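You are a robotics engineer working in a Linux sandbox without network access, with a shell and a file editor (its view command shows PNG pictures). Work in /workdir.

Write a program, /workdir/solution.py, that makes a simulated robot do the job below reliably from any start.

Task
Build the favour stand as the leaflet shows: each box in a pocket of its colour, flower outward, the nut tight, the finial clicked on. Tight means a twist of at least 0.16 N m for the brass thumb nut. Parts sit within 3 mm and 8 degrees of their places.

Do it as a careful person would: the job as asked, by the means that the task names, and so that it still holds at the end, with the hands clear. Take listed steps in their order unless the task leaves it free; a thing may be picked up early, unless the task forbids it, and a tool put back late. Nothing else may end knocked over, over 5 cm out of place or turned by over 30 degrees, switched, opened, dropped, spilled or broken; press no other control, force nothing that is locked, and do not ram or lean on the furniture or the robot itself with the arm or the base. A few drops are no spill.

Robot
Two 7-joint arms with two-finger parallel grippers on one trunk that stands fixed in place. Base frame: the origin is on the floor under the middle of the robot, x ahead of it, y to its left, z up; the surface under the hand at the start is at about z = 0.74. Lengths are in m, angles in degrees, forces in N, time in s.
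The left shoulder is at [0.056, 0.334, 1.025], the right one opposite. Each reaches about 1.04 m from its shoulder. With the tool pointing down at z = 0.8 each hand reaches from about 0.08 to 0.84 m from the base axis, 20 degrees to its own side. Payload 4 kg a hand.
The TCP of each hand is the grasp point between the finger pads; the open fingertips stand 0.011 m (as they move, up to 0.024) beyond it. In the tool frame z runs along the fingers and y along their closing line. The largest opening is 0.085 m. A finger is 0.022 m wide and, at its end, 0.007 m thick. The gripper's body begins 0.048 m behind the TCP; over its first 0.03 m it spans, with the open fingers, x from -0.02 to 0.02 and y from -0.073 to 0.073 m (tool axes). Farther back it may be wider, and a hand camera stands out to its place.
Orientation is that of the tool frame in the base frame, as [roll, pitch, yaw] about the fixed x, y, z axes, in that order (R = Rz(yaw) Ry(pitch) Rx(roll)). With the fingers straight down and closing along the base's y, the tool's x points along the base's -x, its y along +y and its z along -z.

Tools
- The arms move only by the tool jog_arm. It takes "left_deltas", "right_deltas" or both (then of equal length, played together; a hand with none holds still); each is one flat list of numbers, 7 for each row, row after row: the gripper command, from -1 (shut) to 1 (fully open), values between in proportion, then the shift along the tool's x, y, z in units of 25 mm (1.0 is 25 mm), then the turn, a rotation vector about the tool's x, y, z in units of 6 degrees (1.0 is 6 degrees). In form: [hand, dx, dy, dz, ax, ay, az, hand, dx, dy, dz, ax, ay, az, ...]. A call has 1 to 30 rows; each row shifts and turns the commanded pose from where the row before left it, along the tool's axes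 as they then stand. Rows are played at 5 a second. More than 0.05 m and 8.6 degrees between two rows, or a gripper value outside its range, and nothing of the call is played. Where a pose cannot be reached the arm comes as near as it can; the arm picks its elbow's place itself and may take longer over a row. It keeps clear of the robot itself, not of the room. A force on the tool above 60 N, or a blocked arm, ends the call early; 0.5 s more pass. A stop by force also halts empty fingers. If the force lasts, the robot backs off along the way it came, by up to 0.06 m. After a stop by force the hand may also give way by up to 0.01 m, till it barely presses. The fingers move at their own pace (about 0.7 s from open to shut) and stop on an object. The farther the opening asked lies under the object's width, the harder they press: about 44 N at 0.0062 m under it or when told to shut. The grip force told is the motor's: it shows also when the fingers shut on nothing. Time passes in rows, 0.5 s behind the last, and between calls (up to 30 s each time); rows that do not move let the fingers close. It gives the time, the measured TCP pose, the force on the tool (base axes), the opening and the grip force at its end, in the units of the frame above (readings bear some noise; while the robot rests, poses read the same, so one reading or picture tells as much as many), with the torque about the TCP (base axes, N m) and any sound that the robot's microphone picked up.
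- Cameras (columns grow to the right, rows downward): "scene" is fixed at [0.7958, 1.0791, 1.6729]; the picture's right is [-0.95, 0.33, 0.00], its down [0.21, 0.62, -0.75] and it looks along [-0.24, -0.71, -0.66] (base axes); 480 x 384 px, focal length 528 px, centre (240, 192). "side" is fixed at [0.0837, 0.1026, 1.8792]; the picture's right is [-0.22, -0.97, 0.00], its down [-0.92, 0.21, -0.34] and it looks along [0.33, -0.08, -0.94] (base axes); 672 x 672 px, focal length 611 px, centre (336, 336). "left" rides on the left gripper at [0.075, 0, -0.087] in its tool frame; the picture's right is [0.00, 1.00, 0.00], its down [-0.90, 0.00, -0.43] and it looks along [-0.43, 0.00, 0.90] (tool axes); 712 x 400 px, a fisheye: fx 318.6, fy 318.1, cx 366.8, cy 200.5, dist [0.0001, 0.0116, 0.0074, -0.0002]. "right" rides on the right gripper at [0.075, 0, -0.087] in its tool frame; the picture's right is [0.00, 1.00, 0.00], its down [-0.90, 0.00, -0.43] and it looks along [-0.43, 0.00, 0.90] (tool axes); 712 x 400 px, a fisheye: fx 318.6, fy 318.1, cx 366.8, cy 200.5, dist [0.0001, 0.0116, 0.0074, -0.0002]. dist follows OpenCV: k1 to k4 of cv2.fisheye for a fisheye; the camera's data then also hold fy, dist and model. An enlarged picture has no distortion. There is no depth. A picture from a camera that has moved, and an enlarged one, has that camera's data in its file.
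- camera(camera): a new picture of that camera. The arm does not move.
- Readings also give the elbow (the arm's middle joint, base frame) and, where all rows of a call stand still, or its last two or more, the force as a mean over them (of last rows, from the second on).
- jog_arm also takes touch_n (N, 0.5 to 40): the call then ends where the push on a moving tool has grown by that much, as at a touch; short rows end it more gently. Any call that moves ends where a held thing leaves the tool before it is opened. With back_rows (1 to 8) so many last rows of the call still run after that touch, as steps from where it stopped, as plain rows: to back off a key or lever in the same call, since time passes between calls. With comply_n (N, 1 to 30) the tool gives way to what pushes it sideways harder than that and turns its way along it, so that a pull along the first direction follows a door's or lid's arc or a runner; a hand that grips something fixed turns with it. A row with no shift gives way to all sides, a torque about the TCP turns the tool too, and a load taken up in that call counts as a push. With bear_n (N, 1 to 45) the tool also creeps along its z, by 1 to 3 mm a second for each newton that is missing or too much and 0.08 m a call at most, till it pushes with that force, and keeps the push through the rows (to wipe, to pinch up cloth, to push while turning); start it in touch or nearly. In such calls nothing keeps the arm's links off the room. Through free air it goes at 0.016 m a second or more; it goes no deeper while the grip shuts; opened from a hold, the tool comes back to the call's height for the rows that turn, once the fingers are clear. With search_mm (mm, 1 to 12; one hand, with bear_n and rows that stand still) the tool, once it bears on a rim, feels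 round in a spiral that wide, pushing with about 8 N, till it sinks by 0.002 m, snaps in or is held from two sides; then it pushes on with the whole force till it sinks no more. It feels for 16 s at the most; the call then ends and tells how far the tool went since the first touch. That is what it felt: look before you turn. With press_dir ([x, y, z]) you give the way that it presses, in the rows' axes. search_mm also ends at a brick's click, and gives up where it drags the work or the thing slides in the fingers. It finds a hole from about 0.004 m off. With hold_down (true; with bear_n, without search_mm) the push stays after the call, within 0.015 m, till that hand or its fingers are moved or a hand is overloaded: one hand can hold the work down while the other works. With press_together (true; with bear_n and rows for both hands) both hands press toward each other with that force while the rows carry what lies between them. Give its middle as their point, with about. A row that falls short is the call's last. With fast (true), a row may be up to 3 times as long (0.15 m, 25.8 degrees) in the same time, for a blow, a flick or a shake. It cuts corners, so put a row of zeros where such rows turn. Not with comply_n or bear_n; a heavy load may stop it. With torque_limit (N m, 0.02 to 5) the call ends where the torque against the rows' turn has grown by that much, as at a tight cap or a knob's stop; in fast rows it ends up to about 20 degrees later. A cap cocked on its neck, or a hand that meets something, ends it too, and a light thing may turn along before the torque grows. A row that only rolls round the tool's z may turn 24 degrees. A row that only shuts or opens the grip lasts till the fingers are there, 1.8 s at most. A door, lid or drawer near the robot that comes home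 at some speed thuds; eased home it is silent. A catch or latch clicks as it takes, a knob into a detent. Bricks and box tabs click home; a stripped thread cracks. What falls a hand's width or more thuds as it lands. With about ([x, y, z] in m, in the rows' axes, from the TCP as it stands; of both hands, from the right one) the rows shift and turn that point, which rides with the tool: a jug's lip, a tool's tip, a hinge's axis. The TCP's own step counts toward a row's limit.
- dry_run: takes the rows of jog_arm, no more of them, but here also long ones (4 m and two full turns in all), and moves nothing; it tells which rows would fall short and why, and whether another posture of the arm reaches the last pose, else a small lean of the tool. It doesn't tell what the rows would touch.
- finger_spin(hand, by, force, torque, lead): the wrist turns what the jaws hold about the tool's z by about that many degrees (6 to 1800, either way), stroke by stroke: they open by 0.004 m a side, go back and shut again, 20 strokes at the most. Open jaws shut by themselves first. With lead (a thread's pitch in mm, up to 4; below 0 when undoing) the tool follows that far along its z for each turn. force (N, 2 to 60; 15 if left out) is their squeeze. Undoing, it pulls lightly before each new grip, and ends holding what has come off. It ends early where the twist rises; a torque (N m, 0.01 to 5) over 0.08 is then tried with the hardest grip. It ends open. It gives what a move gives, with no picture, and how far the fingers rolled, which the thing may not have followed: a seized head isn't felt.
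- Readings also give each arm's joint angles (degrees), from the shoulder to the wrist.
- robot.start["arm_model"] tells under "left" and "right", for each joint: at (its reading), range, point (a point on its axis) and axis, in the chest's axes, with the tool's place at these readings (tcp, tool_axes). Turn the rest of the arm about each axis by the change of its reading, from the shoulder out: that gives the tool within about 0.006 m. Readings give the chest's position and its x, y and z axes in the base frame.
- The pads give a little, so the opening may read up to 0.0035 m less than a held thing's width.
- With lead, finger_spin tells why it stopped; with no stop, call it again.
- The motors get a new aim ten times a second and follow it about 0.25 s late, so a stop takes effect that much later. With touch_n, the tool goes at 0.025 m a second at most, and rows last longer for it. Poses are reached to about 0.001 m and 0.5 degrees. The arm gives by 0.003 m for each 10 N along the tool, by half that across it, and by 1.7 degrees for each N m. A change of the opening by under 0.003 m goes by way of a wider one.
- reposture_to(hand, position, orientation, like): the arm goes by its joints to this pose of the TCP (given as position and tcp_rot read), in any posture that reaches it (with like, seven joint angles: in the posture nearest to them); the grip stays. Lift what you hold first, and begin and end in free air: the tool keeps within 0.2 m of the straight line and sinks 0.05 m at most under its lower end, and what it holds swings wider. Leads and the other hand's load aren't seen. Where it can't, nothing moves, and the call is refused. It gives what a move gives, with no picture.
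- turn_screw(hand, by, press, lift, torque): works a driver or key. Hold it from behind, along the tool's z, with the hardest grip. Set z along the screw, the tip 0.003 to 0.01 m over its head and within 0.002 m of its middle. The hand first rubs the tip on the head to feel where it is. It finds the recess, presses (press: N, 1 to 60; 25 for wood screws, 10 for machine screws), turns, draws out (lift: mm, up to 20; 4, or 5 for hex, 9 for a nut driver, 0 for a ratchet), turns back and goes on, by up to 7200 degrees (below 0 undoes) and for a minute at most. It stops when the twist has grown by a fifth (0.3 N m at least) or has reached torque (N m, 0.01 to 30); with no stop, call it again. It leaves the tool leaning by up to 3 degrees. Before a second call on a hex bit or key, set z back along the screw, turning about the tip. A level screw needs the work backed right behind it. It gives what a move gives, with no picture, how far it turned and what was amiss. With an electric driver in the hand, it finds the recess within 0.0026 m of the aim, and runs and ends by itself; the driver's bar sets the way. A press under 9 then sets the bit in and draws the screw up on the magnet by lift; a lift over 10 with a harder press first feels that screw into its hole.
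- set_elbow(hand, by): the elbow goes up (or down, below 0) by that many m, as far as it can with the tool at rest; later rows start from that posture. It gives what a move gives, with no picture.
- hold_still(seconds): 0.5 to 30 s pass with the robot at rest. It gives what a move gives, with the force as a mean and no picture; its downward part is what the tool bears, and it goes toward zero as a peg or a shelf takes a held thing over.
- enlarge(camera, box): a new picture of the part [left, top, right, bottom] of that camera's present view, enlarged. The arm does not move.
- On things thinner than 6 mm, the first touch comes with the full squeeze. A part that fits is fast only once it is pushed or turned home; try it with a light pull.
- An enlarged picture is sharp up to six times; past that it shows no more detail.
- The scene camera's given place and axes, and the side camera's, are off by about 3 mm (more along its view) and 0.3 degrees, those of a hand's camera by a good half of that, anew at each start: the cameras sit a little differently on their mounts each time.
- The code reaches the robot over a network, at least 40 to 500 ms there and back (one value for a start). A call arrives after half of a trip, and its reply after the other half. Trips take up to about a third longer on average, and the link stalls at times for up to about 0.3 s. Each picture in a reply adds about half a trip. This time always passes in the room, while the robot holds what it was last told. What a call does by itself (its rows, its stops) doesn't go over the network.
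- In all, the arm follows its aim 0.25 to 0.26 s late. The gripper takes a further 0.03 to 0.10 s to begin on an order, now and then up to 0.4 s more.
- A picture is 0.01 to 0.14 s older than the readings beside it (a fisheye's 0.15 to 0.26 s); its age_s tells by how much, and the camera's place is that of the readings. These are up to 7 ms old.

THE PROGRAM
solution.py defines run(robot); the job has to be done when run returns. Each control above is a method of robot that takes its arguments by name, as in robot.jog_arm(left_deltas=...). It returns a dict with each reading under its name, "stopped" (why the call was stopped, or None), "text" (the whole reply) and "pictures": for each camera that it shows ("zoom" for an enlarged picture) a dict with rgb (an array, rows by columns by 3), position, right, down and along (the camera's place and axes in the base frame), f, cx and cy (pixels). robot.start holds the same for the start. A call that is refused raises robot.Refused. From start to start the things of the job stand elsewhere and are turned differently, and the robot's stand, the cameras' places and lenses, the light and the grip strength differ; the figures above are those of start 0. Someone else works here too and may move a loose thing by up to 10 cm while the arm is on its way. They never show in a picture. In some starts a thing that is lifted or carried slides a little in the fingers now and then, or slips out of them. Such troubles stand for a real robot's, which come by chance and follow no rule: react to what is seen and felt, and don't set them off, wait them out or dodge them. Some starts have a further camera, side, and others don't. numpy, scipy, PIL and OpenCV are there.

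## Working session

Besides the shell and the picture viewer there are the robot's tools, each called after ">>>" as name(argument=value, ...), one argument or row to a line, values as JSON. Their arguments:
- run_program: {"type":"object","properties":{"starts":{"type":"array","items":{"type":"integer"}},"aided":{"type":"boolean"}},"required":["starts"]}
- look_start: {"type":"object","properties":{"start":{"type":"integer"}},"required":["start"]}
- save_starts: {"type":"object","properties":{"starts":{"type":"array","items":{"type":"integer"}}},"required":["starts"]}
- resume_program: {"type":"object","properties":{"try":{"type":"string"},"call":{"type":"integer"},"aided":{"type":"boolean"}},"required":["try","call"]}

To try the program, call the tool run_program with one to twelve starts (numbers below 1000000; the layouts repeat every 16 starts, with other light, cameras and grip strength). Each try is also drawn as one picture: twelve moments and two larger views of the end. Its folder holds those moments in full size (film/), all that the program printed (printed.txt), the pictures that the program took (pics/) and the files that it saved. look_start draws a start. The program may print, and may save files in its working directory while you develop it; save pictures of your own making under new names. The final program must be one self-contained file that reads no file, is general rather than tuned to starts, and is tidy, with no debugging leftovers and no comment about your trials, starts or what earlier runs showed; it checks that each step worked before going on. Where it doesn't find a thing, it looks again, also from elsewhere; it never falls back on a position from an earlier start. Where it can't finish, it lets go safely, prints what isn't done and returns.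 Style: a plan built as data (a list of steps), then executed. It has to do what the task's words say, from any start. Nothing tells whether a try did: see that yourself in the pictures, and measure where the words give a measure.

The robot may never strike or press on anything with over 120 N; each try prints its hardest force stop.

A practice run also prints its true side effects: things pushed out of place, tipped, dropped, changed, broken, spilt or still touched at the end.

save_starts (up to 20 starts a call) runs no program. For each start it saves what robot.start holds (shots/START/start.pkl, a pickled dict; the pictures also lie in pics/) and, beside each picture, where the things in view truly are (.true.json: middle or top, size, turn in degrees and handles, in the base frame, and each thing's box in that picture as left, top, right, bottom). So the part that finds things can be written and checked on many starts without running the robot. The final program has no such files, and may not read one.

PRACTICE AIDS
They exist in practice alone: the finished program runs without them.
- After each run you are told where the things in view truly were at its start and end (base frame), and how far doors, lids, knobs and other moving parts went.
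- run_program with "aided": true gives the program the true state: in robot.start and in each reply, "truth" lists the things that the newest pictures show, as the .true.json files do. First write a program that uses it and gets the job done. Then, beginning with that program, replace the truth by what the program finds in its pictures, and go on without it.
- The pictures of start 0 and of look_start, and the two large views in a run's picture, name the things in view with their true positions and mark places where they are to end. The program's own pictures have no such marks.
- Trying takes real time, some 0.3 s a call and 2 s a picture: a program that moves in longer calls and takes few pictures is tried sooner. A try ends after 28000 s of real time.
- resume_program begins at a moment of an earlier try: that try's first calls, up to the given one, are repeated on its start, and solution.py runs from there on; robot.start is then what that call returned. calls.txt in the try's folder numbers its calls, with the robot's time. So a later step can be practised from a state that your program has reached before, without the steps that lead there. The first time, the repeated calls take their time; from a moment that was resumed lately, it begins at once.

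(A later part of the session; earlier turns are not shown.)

```bash
cd /workdir; cat src/35_finding*
```

```text
# ---------------------------------------------------------------------------- finding things

CELL = 0.004
XS, YS = np.arange(0.12, 1.0, CELL), np.arange(-0.9, 0.8, CELL)
LEAFLET_LEAN = 0.555  # how far the leaflet leans back for its height


def patches_of(things, colour):
    return [solid.at(thing.pose) for thing in things for own, solid in thing.kind.patches if own == colour]


def evidence(view, colour, known):
    """For each pixel: how much it has the colour (-1 to 1), and whether it counts at all.

    Pixels that known things explain, or may hide, do not count.
    """
    alike = patches_of(known, colour)
    tall = [solid for thing in known if not isinstance(thing.kind, Plate) for solid in thing.solids]
    mask = view.mask(colour)
    counts = view.clear * (1 - view.paint(alike, 2)) * (1 - view.paint(tall, 1) * (mask < 0.5))
    return np.dstack([(2 * mask - 1) * counts, counts]).astype(np.float32)


def plan_view(views, images, z):
    """The evidence of all views together, on a level plane."""
    points = grid(XS, YS, z)
    total = sum(sample(image, view.project(points)) for view, image in zip(views, images))
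    return total[..., 0] / (total[..., 1] + 0.5)


def stencil(polygons, radius):
    """Polygons drawn around the middle of a square of cells."""
    middle = int(radius / CELL) + 1
    image = np.zeros((2 * middle + 1,) * 2, np.float32)
    for corners in polygons:
        cells = np.round((corners[:, 1::-1] / CELL + middle) * 16).astype(np.int32)
        cv2.fillConvexPoly(image, cv2.convexHull(cells), 1.0, shift=4)
    return image


def best_place(responses):
    """The position and yaw at which a dict of plan views, one for each yaw, is highest."""
    yaw = max(responses, key=lambda key: responses[key].max())
    row, column = np.unravel_index(responses[yaw].argmax(), responses[yaw].shape)
    return shift(XS[row], YS[column]) @ turn("z", yaw)


def correlate(image, kernel):
    return cv2.filter2D(image, -1, kernel, borderType=cv2.BORDER_CONSTANT)


def find_board(views):
    """The middle of the board: a pale wooden rectangle with white all round it."""
    seen = plan_view(views, [evidence(view, "board", []) for view in views], BOARD_TOP)
    inner, edge, outer = (stencil([block(*np.outer(BOARD_HALF + grow, (-1, 1)), (0, 1)).corners], 0.48)
                          for grow in (-0.025, 0, 0.025))
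    return best_place({0: correlate(seen, 2 * edge - inner - outer)})[:3, 3]


def find_leaflet(views, board):
    """The pose of the leaflet's lower edge: the leaning plane on which the views' print agrees."""
    prints = []
    for view in views:
        light = view.tone[..., 1]
        detail = cv2.GaussianBlur(light, (0, 0), 1.5) - cv2.GaussianBlur(light, (0, 0), 5)
        prints.append(np.tanh(12 * detail) * cv2.erode(view.clear, np.ones((15, 15))))
    agreement = 0
    for height in np.arange(0.03, 0.2, 0.008):
        points = grid(XS + LEAFLET_LEAN * height, YS, TABLE_TOP + height)
        seen = np.array([sample(image, view.project(points)) for view, image in zip(views, prints)])
        agreement += seen.sum(0) ** 2 - (seen ** 2).sum(0)
    agreement *= (XS > board[0] + BOARD_HALF[0])[:, None] & (abs(YS - board[1]) < 0.66)
    edge = block((-0.002, 0.002), (-0.21, 0.21), (0, 1))
    return best_place({yaw: correlate(agreement, stencil([edge.at(turn("z", yaw)).corners], 0.22))
                       for yaw in range(-40, 41, 2)})


def refit(thing, views, others, shifts, turns, reaches=COARSE):
    """A copy of the thing, fitted to the views, and how well they support it."""
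    result = fit([thing], views, others, frame(thing.middle), shifts, turns, reaches)
    return Thing(thing.kind, result.motion @ thing.pose, thing.built), result.support * (result.count >= 10)


def find_plate(kind, views, known, heights):
    images = {colour: [evidence(view, colour, known) for view in views] for colour, _ in kind.patches}
    found = []
    for z in heights:
        seen = {colour: plan_view(views, images[colour], z + kind.floor) + 1 for colour in images}
        responses = dict.fromkeys(range(0, 90, 5), 0)
        for yaw, colour in itertools.product(responses, seen):
            pockets = stencil([solid.at(turn("z", yaw)).corners
                               for own, solid in kind.patches if own == colour], 0.13)
            responses[yaw] += correlate(seen[colour], pockets - cv2.blur(pockets, (9, 9)))
        guess = Thing(kind, shift(z=z) @ best_place(responses))
        tilt = 0.05 if kind is BASE else 6
        found.append(refit(guess, views, known, (0.006, 0.006, tilt / 1000 + 0.0005), (tilt, tilt, 5)))
    plate, agreed = max(found, key=lambda pair: pair[1])
    return plate if agreed > (0.3 if kind is BASE else 0.65) else None


def leans(kind, tumbled):
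    """The ways a kind may lean: as it rests, or any way at all."""
    sides = yaws(360 if kind.is_round else 45)
    anyhow = [turn("y", lean) @ side for lean in (30, 60, 90, 120, 150) for side in sides]
    return anyhow if tumbled else kind.rests


def guesses(kinds, centre, views, images, tumbled):
    """For each kind and lean, the pose near a point whose silhouettes cover the most of the colour."""
    span = np.arange(-0.016, 0.017, 0.002)
    places = centre + np.array(list(itertools.product(span, span, 1.5 * span)))
    windows = []
    for view, image in zip(views, images):
        middle, pixel = view.project(centre), view.pixel_size(centre)
        half = int(0.08 / pixel)
        window = sample(image, middle + np.indices((2 * half + 1,) * 2).T - half)
        if window[half - 10:half + 11, half - 10:half + 11, 1].mean() > 0.4:
            windows.append((pixel, view, window[..., 0].copy(), view.project(places) - middle + half))
    windows = sorted(windows, key=lambda entry: entry[0])[:6]

    def best_cover(kind, attitude):
        cover, attitude = np.zeros(len(places), np.float32), attitude @ frame(-kind.middle)
        for pixel, view, window, spots in windows:
            reach = int(1.3 * kind.radius / pixel) + 1
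            shape = np.zeros((2 * reach + 1,) * 2, np.float32)
            for solid in kind.solids:
                corners = view.project(np.vstack([centre, centre + apply(attitude, solid.corners)]))
                corners = np.round((corners[1:] - corners[0] + reach) * 16).astype(np.int32)
                cv2.fillConvexPoly(shape, cv2.convexHull(corners), 1.0, shift=4)
            response = cv2.matchTemplate(window, shape, cv2.TM_CCORR)
            cover += sample(response, spots[None] - reach)[0] * pixel
        return cover.max(), Thing(kind, frame(places[cover.argmax()]) @ attitude)

    scored = [max((best_cover(kind, yaw @ lean)
                   for yaw in yaws(360 if kind.is_round and lean[2, 2] > 0.99 else 15)), key=itemgetter(0))
              for kind in kinds for lean in leans(kind, tumbled)]
    return [thing for cover, thing in sorted(scored, key=itemgetter(0), reverse=True) if cover > 0]


def colour_share(thing, views, others):
    """How much of what is seen of a thing has its colour; None if too little is seen."""
    solids = [solid for other in others for solid in other.solids]
    shares = []
    for view in views:
        solid = thing.kind.solids[-1].at(thing.pose)
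        points = solid.centre + 0.7 * outline("", solid, view.eye).outward
        points = points[view.sees(points, solids)]
        if len(points):
            shares += list(sample(view.mask(thing.kind.colour), view.project(points)[None])[0])
    return np.mean(shares) if len(shares) >= 10 else None


def face_flower(box, views, others):
    """Turns a box's pose about if the views show its flower on the other slope."""
    solids = [solid for other in others for solid in other.solids]
    score = 0
    for sign, face in ((1, box.pose @ Box.flower), (-1, box.pose @ turn("z", 180) @ Box.flower)):
        points = apply(face, np.vstack([circle(0.004, 0.002, 8), circle(0.014, 0, 8)]))
        for view in views:
            facing = unit(view.eye - face[:3, 3]) @ face[:3, 2]
            if facing > 0.15 and view.sees(points[:8], solids).all():
                colours = norm(sample(view.tint, view.project(points)[None])[0] - view.camera.white, axis=1)
                paleness = 1 - colours[:8].mean() / np.median(colours[8:])
                score += sign * np.clip(paleness - 0.3, -0.3, 0.3) * (facing / view.pixel_size(face[:3, 3])) ** 2
    if score < 0:
        box.pose = box.pose @ turn("z", 180)
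    return score >= 0


def settle(thing, agreed, views, others):
    """The thing laid flat on the table or the board, if the views agree as well with that."""
    kind, up = thing.kind, thing.pose[2, :3]
    ups = [(flip @ yaw)[:3, :3] @ rest[2, :3]
           for rest, flip, yaw in itertools.product(kind.rests[:2], kind.flips, kind.turns)]
    resting = min(ups, key=lambda other: angle(up, other))
    level = Rotation.align_vectors([0, 0, 1], thing.pose[:3, :3] @ resting)[0].as_matrix()
    pose = frame(thing.middle, level @ thing.pose[:3, :3]) @ frame(-kind.middle)
    lowest = apply(pose, kind.skin)[:, 2].min()
    top = min((TABLE_TOP, BOARD_TOP), key=lambda z: abs(z - lowest))
    if angle(up, resting) < 20 and abs(top - lowest) < 0.005:
        flat = refit(Thing(kind, shift(z=top - lowest) @ pose), views, others,
                     (0.004, 0.004, 0.0002), (0.05, 0.05, 8), FINE)
        if flat[1] > agreed - 0.04:
            return flat
    return thing, agreed


def backdrops(kind, others):
    """The boxes and pockets in front of which a part's edges cannot be made out."""
    return patches_of([other for other in others if not other.kind.is_round], kind.colour)


def veiled(view, solids):
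    """A view of which the places that show the solids are not used."""
    view = copy(view)
    view.screen = view.screen + [Solid(view.eye + 0.05 * (solid.corners - view.eye) / norm(solid.centre - view.eye))
                                 for solid in solids]
    return view


def find_in_hand(thing, tool, view, others):
    """A copy of a held thing, which may have slid between the pads, and how well the view supports it."""
    kind, pads = thing.kind, tool @ shift(z=0.012)
    views = [veiled(view, backdrops(kind, others))]
    if not isinstance(kind, Plate):  # the pads mirror its colour, but dimly
        light, mask = view.tone.max(2), view.mask(kind.colour)
        own = light[(view.paint(thing.solids, 0) > 0) & (mask > 0.5)]
        mask *= ramp(light - (np.median(own) if len(own) else 0), -1.2, -0.3)

    def fitted(pose, shifts, pitch, reaches):
        pitch *= 0.05 if kind is FINIAL else 1  # its round head hides how it leans
        result = fit([Thing(kind, pose)], views, [], pads, (shifts, 0.001, shifts), (1, pitch, 2), reaches)
        return Thing(kind, result.motion @ pose), result.support

    seen, agreed = fitted(thing.pose, 0.0015, 3, COARSE[1:])
    if agreed < 0.88:
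        slides = itertools.product((0, -0.007, 0.007), (0, -0.007, 0.007), (0, -6, 6, -13, 13, -24, 24))
        slid = max((fitted(pads @ shift(x, 0, z) @ turn("y", pitch) @ inv(pads) @ thing.pose,
                           0.002, 4, COARSE[1:]) for x, z, pitch in slides), key=itemgetter(1))
        if slid[1] > agreed + 0.08:
            seen, agreed = slid
    if isinstance(kind, Box):
        face_flower(seen, [view], [])
    return fitted(seen.pose, 0.003, 8, (0.002, 0.001, 0.0005, 0.0003))


def is_borne(thing, others):
    """Whether a thing rests on the table, on the board or on another thing."""
    skin = apply(thing.pose, thing.kind.skin)
    lowest = skin[:, 2].min()
    return lowest > TABLE_TOP - 0.007 and (lowest < BOARD_TOP + 0.006 or any(
        solid.distance(skin).min() < 0.004 for other in others for solid in other.solids))


def identify(kinds, centre, views, images, known):
    """The loose thing of one of the kinds that lies at a point, and how sure that is."""
    best, agreed, merit = None, 0, 0
    for tumbled in (False, True):
        for guess in guesses(kinds, centre, views, images, tumbled)[:4]:
            thing, score = refit(guess, views, known, [0.006] * 3, [15] * 3)
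            score -= 0.15 * (not is_borne(thing, known))
            upright = abs(thing.pose[2, 2]) > 0.94
            if score + 0.04 * upright > merit:
                best, agreed, merit = thing, score, score + 0.04 * upright
        if best is None or agreed > 0.85:
            break
    if best is None or (colour_share(best, views, known) or 0) < 0.45:
        return None, 0
    return settle(best, agreed, views, known)


def find_loose(wanted, views, known, area):
    """Looks for parts of one colour; wanted tells how many of each kind are to be found."""
    colour, found = next(iter(wanted)).colour, []
    heights = np.array([0.748, 0.76, 0.775, 0.79, 0.81, 0.835, 0.86, 0.885, 0.91, 0.935])
    images = [evidence(view, colour, known) for view in views]
    votes = np.dstack([cv2.GaussianBlur(plan_view(views, images, z), (0, 0), 1.8) for z in heights])
    peaks = np.argwhere((votes == maximum_filter(votes, (9, 9, 5))) & (votes > 0))
    rows, columns, levels = peaks[np.argsort(-votes[tuple(peaks.T)])].T
    centres = np.column_stack([XS[rows], YS[columns], heights[levels].clip(min=0.76)])
    for centre in centres[np.min([part.distance(centres) for part in area], axis=0) <= 0][:14]:
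        if any(norm(centre - thing.middle) < 0.025 for thing, _ in found):
            continue
        others = known + [thing for thing, _ in found]
        thing, agreed = identify(list(wanted), centre, views, images, others)
        if agreed > 0.6 and all(norm(thing.middle - other.middle) > 0.018 for other in others):
            found.append((thing, agreed))
            images = [evidence(view, colour, others + [thing]) for view in views]
    found.sort(key=lambda pair: -pair[1])
    return [thing for kind, count in wanted.items()
            for thing in [thing for thing, _ in found if thing.kind is kind][:count]]


def find_parts(views, known, area):
    """All loose parts of the kit that are not among the known things."""
    things = list(known)
    if not any(thing.kind is TIER for thing in things):
        things += filter(None, [find_plate(TIER, views, things, (0.745, 0.77, 0.8, 0.835, 0.87, 0.9))])
    for colour in ("brass", "blue", "mint", "pink", "wood"):
        wanted = {kind: count - sum(thing.kind is kind for thing in things)
                  for kind, count in KIT.items() if kind.colour == colour}
        wanted = {kind: count for kind, count in wanted.items() if count}
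        if wanted:
            things += find_loose(wanted, views, things, area)
    for thing in things[len(known):]:
        if isinstance(thing.kind, Box):
            face_flower(thing, views, [other for other in things if other is not thing])
    return things[len(known):]
```

```bash
cd /workdir; cat src/40_arm* src/50_planning*
```

```text
# ---------------------------------------------------------------------------- the arms

UPPER_ARM, FOREARM, HAND = 0.4207, 0.3144, 0.3095
LIMB_RADIUS = 0.052
JOINT_SIGNS = {"left": np.array([-1, 1, 1, 1, 1, 1, 1]), "right": np.array([1, 1, -1, 1, -1, 1, -1])}
SWIVELS = np.arange(-45, 46, 15)  # of the elbow, about the line from the shoulder to the wrist


def ball_joint(rotations):
    """Both sets of z, y, z angles that give the rotations."""
    first = np.degrees(np.column_stack([np.arctan2(rotations[:, 1, 2], rotations[:, 0, 2]),
                                        np.arccos(rotations[:, 2, 2].clip(-1, 1)),
                                        np.arctan2(rotations[:, 2, 1], -rotations[:, 2, 0])]))
    return first, first * [1, -1, 1] + [180, 0, 180]


class Link:
    """The robot, with its latest readings."""

    def __init__(self, robot):
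        self.robot, self.readings = robot, dict(robot.start)
        self.clicks = 0  # how many have been heard

    def call(self, control, **arguments):
        reply = getattr(self.robot, control)(**arguments)
        self.readings.update(reply)
        self.clicks += "snap" in str(reply.get("heard"))
        return reply


class Arm:
    def __init__(self, link, name):
        self.link, self.name, self.side = link, name, 1 if name == "left" else -1
        start, model = link.readings, link.readings["arm_model"][name]
        chest = frame(start["chest position"], np.transpose(start["chest axes"]))
        self.zero, self.limits = np.array(model["at"]), np.array(model["range"])
        self.pivots, self.axes = apply(chest, model["point"]), unit(model["axis"] @ chest[:3, :3].T)
        self.tool = chest @ frame(model["tcp"], np.transpose(model["tool_axes"]))
        self.shoulder = np.append(self.pivots[0, :2], self.pivots[1, 2])
        self.opening = min(self.read("gripper_width"), OPEN)
        self.load, self.hold = None, None  # the thing in the hand, and its pose in the tool's frame
        self.aim = self.pose  # the commanded pose, from which rows start
        self.parked, self.home = False, []  # the posture in which it parks, once that is known
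        self.camera = Camera(start["pictures"][name], self.pose)
        self.first_view = self.view(start["pictures"][name])

    # -- state

    def read(self, name):
        return self.link.readings[f"{self.name}_{name}"]

    @property
    def pose(self):
        rotation = Rotation.from_euler("xyz", self.read("tcp_rot"), degrees=True)
        return frame(self.read("position"), rotation.as_matrix())

    @property
    def joints(self):
        return np.array(self.read("joint angles"))

    @property
    def width(self):
        return round(min(self.read("gripper_width"), OPEN), 3)

    @property
    def gripping(self):
        return self.read("gripper_force") > 2.5

    @property
    def skin(self):
        """Points on the hand and its load, in the tool's frame."""
        load = [apply(self.hold, self.load.kind.skin)] if self.load else []
        return np.vstack([hand_skin(self.width)] + load)

    @property
    def solids(self):
        """The room that it takes up."""
        pose = self.pose
        bends = [self.shoulder, self.read("elbow"), apply(pose, (0, 0, -HAND)), apply(pose, (0, 0, -0.1))]
        ball = LIMB_RADIUS * unit(np.array([c for c in itertools.product((-1, 0, 1), repeat=3) if any(c)]))
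        limbs = [Solid(np.vstack([a + ball, b + ball])) for a, b in zip(bends, bends[1:])]
        return limbs + [Solid(apply(pose, self.skin))]

    # -- kinematics

    def forward(self, joints):
        """The tool's poses and the elbow's places for rows of joint angles."""
        chain = [np.eye(4)]
        for pivot, axis, change in zip(self.pivots, self.axes, (np.array(joints) - self.zero).T):
            step = np.tile(np.eye(4), (len(change), 1, 1))
            step[:, :3, :3] = Rotation.from_rotvec(np.outer(change, axis), degrees=True).as_matrix()
            step[:, :3, 3] = pivot - step[:, :3, :3] @ pivot
            chain.append(chain[-1] @ step)
        return chain[-1] @ self.tool, (chain[3] @ [*self.pivots[3], 1])[:, :3]

    def postures(self, pose):
        """Joint angles that about reach a pose, with their elbows and how awkward they are."""
        span = apply(pose, (0, 0, -HAND)) - self.shoulder
        length, along = norm(span), unit(span)
        if not 0.26 < length < 0.726:
            return None
        up = unit([0, 0, 1] - along[2] * along)
        ahead = (UPPER_ARM ** 2 + length ** 2 - FOREARM ** 2) / (2 * length)
        swivels = np.radians(SWIVELS)[:, None]
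        out = np.cos(swivels) * up + np.sin(swivels) * np.cross(up, along) * self.side
        elbows = ahead * along + np.sqrt(UPPER_ARM ** 2 - ahead ** 2) * out
        upper, lower = unit(elbows), unit(span - elbows)
        hinge = unit(np.cross(upper, lower))
        upper_axes, lower_axes = (np.stack([np.cross(hinge, limb), hinge, limb], axis=2)
                                  for limb in (upper, lower))
        bend = np.full((len(SWIVELS), 1), angle(upper[0], lower[0]))
        wrists = ball_joint(lower_axes.transpose(0, 2, 1) @ pose[:3, :3] * [-1, -1, 1])
        joints = np.vstack([np.hstack([shoulder, bend, wrist])
                            for shoulder in ball_joint(upper_axes) for wrist in wrists])
        joints = ((joints + 180) % 360 - 180) * JOINT_SIGNS[self.name]
        slack = np.minimum(joints - self.limits[:, 0], self.limits[:, 1] - joints)
        cost = (np.tile(SWIVELS, 4) / 20) ** 2 + 6 * ramp(length, 0.68, 0.726) ** 2
        cost += 8 * (ramp(-slack, -18, -4) ** 2).sum(1) + 10 * ramp(-abs(joints[:, 5]), -30, -10) ** 2
        cost += 3 * ramp(abs(joints[:, [2, 4]]), 80, 140).sum(1)
        cost[(slack.min(1) < 4) | (abs(joints[:, 5]) < 10)] = np.inf
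        return joints, np.tile(elbows, (4, 1)) + self.shoulder, cost

    def exact(self, joints, pose):
        """The joint angles next to the given ones that reach the pose exactly."""
        for _ in range(4):
            poses = self.forward(joints + np.vstack([np.zeros(7), np.eye(7) * 0.1]))[0]
            errors = np.array([[*(pose[:3, 3] - near[:3, 3]) * 200, *rotation_between(near, pose)]
                               for near in poses])
            slope = (errors[0] - errors[1:]) / 0.1
            joints = joints + slope @ np.linalg.solve(slope.T @ slope + 1e-3 * np.eye(6), errors[0])
        return joints.clip(self.limits[:, 0] + 1, self.limits[:, 1] - 1)

    def limbs(self, poses, elbows):
        """The middles of balls of LIMB_RADIUS that fill the arm."""
        wrists, palms = (np.broadcast_to(poses[..., :3, 3] - back * poses[..., :3, 2], elbows.shape)
                         for back in (HAND, 0.17))
        return np.concatenate([np.linspace(0.6 * self.shoulder + 0.4 * elbows, elbows, 6, axis=1),
                               np.linspace(elbows, wrists, 7, axis=1),
                               np.linspace(wrists, palms, 5, axis=1)], axis=1)

    # -- motion

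    def act(self, control, aim=None, **arguments):
        """Runs a control that should end at the aim, and notices if the load has gone."""
        self.parked = False
        reply = self.link.call(control, **arguments)
        arrived = aim is not None and not reply["stopped"] and norm((aim - self.pose)[:3, 3]) < 0.003
        self.aim = aim if arrived else self.pose
        if self.load:
            self.load.pose = self.pose @ self.hold
            if not self.gripping:
                name, self.load = self.load.kind.name, None
                raise Surprise(f"the {name} has left the fingers")
        return reply

    def jog(self, rows, **guard):
        """Plays rows of a shift and a turn in the tool's axes; gives the last reply."""
        command = float(np.clip(2 * self.opening / OPEN - 1, -1, 1))
        for first in range(0, len(rows), 30):
            aim, deltas = self.aim, []
            for row in np.array(rows[first:first + 30], float):
                aim = aim @ twist([*row[:3], *np.radians(row[3:])])
                deltas += [command, *(row / [0.025, 0.025, 0.025, 6, 6, 6]).tolist()]
            reply = self.act("jog_arm", None if "bear_n" in guard else aim,
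                             **{f"{self.name}_deltas": deltas}, **guard)
            if reply["stopped"]:
                break
        return reply

    def glide(self, pose, slow=0.0, **guard):
        """Moves in a straight line, over the last part of it slowly; gives the last reply."""
        start = self.aim
        move, spin = pose[:3, 3] - start[:3, 3], rotation_between(start, pose)
        length = max(norm(move), 1e-6)
        slow = min(slow, length)
        quick = int(np.ceil(max((length - slow) / 0.02, norm(spin) / 5 * (slow < length))))
        shares = np.append(np.linspace(0, 1 - slow / length, quick + 1),
                           np.linspace(1 - slow / length, 1, int(np.ceil(slow / 0.002)) + 1)[1:])
        rows = []
        for done, more in zip(shares, np.diff(shares)):
            axes = start[:3, :3] @ Rotation.from_rotvec(spin * done, degrees=True).as_matrix()
            rows.append([*(move @ axes) * more, *spin * more])
        return self.jog(rows + [np.zeros(6)], **guard)

    def feel_in(self, force):
        """Bears down with the load and feels round for the way in."""
        self.jog(np.zeros((4, 6)), bear_n=force, search_mm=3, press_dir=(-self.pose[2, :3]).tolist())

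    def grip(self, opening):
        self.opening = opening
        self.jog(np.zeros((1, 6)))

    def torque(self):
        """The torque on the tool about the upright, as a mean."""
        return np.mean([self.act("hold_still", self.aim, seconds=0.5)[f"{self.name}_ft_torque"][2]
                        for _ in range(3)])

    def try_twist(self, wanted):
        """Grips the nut and turns it in tiny steps till it resists with the wanted torque; gives that."""
        if self.joints[6] * JOINT_SIGNS[self.name][6] > 150:  # the wrist is near its stop
            self.jog([[0, 0, 0, 0, 0, -15]] * 2)
        self.grip(0)
        for _ in range(12):
            self.jog([[0, 0, 0, 0, 0, 0.3]])
            if (torque := self.torque()) >= wanted:
                break
        return torque

    def swing(self, joints, pose=None):
        """Goes straight in joint space, in as few parts as the robot accepts."""
        for _ in range(20):
            path = np.linspace(self.joints, joints, 9)
            poses = self.forward(path)[0]
            poses[-1] = poses[-1] if pose is None else pose
            for stop in range(8, 0, -1):
                places = poses[:stop + 1, :3, 3]
                bulge = norm(places - np.linspace(places[0], places[-1], stop + 1), axis=1).max()
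                sag = places[[0, -1], 2].min() - places[:, 2].min()
                if bulge < 0.12 and sag < 0.03 and self.reposture(poses[stop], path[stop]):
                    break
            else:
                stop = min(int(np.ceil(64 / max(abs(joints - self.joints).max(), 1))), 8)
                self.glide(poses[stop])
            if norm((self.pose - poses[stop])[:3, 3]) > 0.01:
                break
            if stop == 8:
                return
        raise Surprise(f"the {self.name} arm was stopped on its way")

    def reposture(self, pose, joints):
        """Gives False if the robot refuses the move."""
        orientation = Rotation.from_matrix(pose[:3, :3]).as_euler("xyz", degrees=True)
        try:
            return self.act("reposture_to", pose, hand=self.name, position=pose[:3, 3].tolist(),
                            orientation=orientation.tolist(), like=joints.tolist())
        except self.link.robot.Refused:
            return False

    # -- pictures

    def view(self, picture):
        gap = self.width + 0.005 * bool(self.load)  # the pads do not hide the sides that they touch
        return View(picture, self.camera, self.pose, [solid.at(self.pose) for solid in fingers(gap)])

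    def look(self, centre=None, radius=None):
        """A new picture: the whole view, or enlarged round a point."""
        if centre is None:
            return self.view(self.link.call("camera", camera=self.name)["pictures"][self.name])
        wide = self.first_view
        seen_at_first = apply(wide.tool @ inv(self.pose), centre)
        half = min(radius / wide.pixel_size(seen_at_first), wide.size[1] / 2 - 1)
        middle = wide.project(seen_at_first).clip(half, wide.size - half)
        box = np.append(middle - half, middle + half).clip(0, np.tile(wide.size, 2)).tolist()
        return self.view(self.link.call("enlarge", camera=self.name, box=box)["pictures"]["zoom"])


# ---------------------------------------------------------------------------- planning

BACK_OFF = shift(z=-0.06)  # along the tool, before a grasp and after letting go
Reach = namedtuple("Reach", "cost pose joints")


def gaps(points, solids, within=0.04):
    """For sets of points (sets, points, 3): how far each set keeps from each solid, up to a limit."""
    middles = (points.min(1) + points.max(1)) / 2
    radii = norm(points - middles[:, None], axis=2).max(1)
    found = np.full((len(points), len(solids)), within)
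    for index, solid in enumerate(solids):
        near = solid.distance(middles) < radii + within
        if near.any():
            found[near, index] = solid.distance(points[near]).min(1).clip(max=within)
    return found


def placed(poses, points):
    return points @ poses[:, :3, :3].transpose(0, 2, 1) + poses[:, None, :3, 3]


def crowding(room, least, ample):
    """The cost of having only so much room to each solid."""
    return np.where(room.min(1) < least, np.inf, 10 * (ramp(-room, -ample, -least) ** 2).sum(1))


def reach(arm, poses, opening, solids, near=None):
    """The best posture in which to arrive at the first pose and glide through the others."""
    options = [arm.postures(pose) for pose in poses]
    if not all(options):
        return None
    joints, elbows, costs = map(np.array, zip(*options))
    cost = np.where(abs(joints - joints[0]).max(axis=(0, 2)) < 50, costs.max(0), np.inf)
    if cost.min() == np.inf:
        return None
    cost += crowding(gaps(placed(np.array(poses), hand_skin(opening)), solids), 0.0015, 0.012).max()
    if cost.min() == np.inf:
        return None
    limbs = np.hstack([arm.limbs(pose, own[:len(SWIVELS)]) for pose, own in zip(poses, elbows)])
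    cost += np.tile(crowding(gaps(limbs, solids, 0.12) - LIMB_RADIUS, 0.012, 0.06), 4)
    cost += abs(joints[0] - (arm.joints if near is None else near)).max(1) / 60
    best = cost.argmin()
    return Reach(cost[best], poses[0], joints[0, best]) if cost[best] < np.inf else None


def cheapest(options):
    return min(filter(None, options), key=lambda option: option.cost, default=None)


def detours(arm, goal):
    """Postures above the way from the present one to the goal."""
    anchors = np.linspace(arm.joints, goal, 3)
    yield from arm.home
    for anchor, pose in zip(anchors, arm.forward(anchors)[0]):
        homeward = unit((arm.shoulder - pose[:3, 3]) * [1, 1, 0])
        for rise, pull in itertools.product((0.05, 0.12, 0.2), (0, 0.07, 0.18)):
            above = frame(homeward * pull + [0, 0, rise]) @ pose
            options = arm.postures(above)
            if options and options[2].min() < np.inf:
                joints, _, cost = options
                yield joints[np.argmin(cost + abs(joints - anchor).max(1) / 10)]


def route(arm, goal, solids):
    """Postures through which the arm gets to the goal with room to spare; the goal comes last."""
    skin, stops = arm.skin, [arm.joints, goal, *detours(arm, goal)]

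    def room_along(path):
        poses, elbows = arm.forward(path)
        hand = gaps(placed(poses, skin), solids).min(1)
        limbs = gaps(arm.limbs(poses, elbows), solids, 0.1).min(1) - LIMB_RADIUS
        return poses[:, :3, 3], np.minimum(hand, limbs)

    ends, room_at_ends = room_along(stops[:2])

    @lru_cache(maxsize=None)
    def is_free(a, b, margin):
        sweep = abs(stops[a] - stops[b]) @ [1, 1, 0.7, 0.7, 0.4, 0.4, 0.15]
        places, room = room_along(np.linspace(stops[a], stops[b], int(sweep / 2) + 3))
        eased = room_at_ends - 0.4 * abs(room_at_ends) + 0.15 * norm(places[:, None] - ends, axis=2)
        return np.all(room >= np.minimum(margin, eased.min(1)))

    def seconds(way):
        return sum(1 + abs(stops[a] - stops[b]).max() / 20 for a, b in zip(way, way[1:]))

    ways = sorted(((0, *between, 1) for count in range(3)
                   for between in itertools.permutations(range(2, len(stops)), count)), key=seconds)
    for margin, way in itertools.product((0.025, 0.01, 0.003), ways):
        legs = list(zip(way, way[1:]))
        if all(is_free(a, b, margin) for a, b in [legs[0], legs[-1], *legs[1:-1]]):
            return [stops[index] for index in way[1:]]
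    raise Surprise(f"the {arm.name} arm has no free way")


# A pick turns the thing's frame by a symmetry, then grasps it with the fingers opened so far.
Pick = namedtuple("Pick", "cost arm thing symmetry grasp opening reach")
Place = namedtuple("Place", "cost target reach")


def plan_pick(arm, thing, grasp, solids):
    kind, options = thing.kind, []
    for flip, yaw in itertools.product(kind.flips, kind.turns):
        tool = thing.pose @ flip @ yaw @ grasp.pose
        if tool[2, 2] > -0.3:
            continue
        for spare, cost in ((0.016, 0), (0.008, 5)):
            opening = round(grasp.width + spare, 3)
            way = reach(arm, [tool @ BACK_OFF, tool, shift(z=0.06) @ tool], opening, solids)
            if way:
                options.append(Pick(way.cost + cost + grasp.cost, arm, thing, flip @ yaw, grasp, opening, way))
                if way.cost < 5:
                    break
    return cheapest(options)


def plan_lay(arm, hold, width, target, solids):
    """A way to lay a held part on the board; the last bit of it is left to touch."""
    return plan_place(arm, hold, width, [shift(z=0.004) @ target], 0.055, solids)


def plan_place(arm, hold, width, targets, rise, solids):
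    """The best of the targets on which to set down, from rise above it, a part held like this."""
    options = []
    for target in targets:
        tool = target @ inv(hold)
        if tool[2, 2] < -0.3:
            poses = [shift(z=rise) @ tool, tool, shift(z=rise / 2) @ tool, tool @ BACK_OFF]
            way = reach(arm, poses, round(width + 0.01, 3), solids)
            options.append(way and Place(way.cost, target, way))
    return cheapest(options)
```

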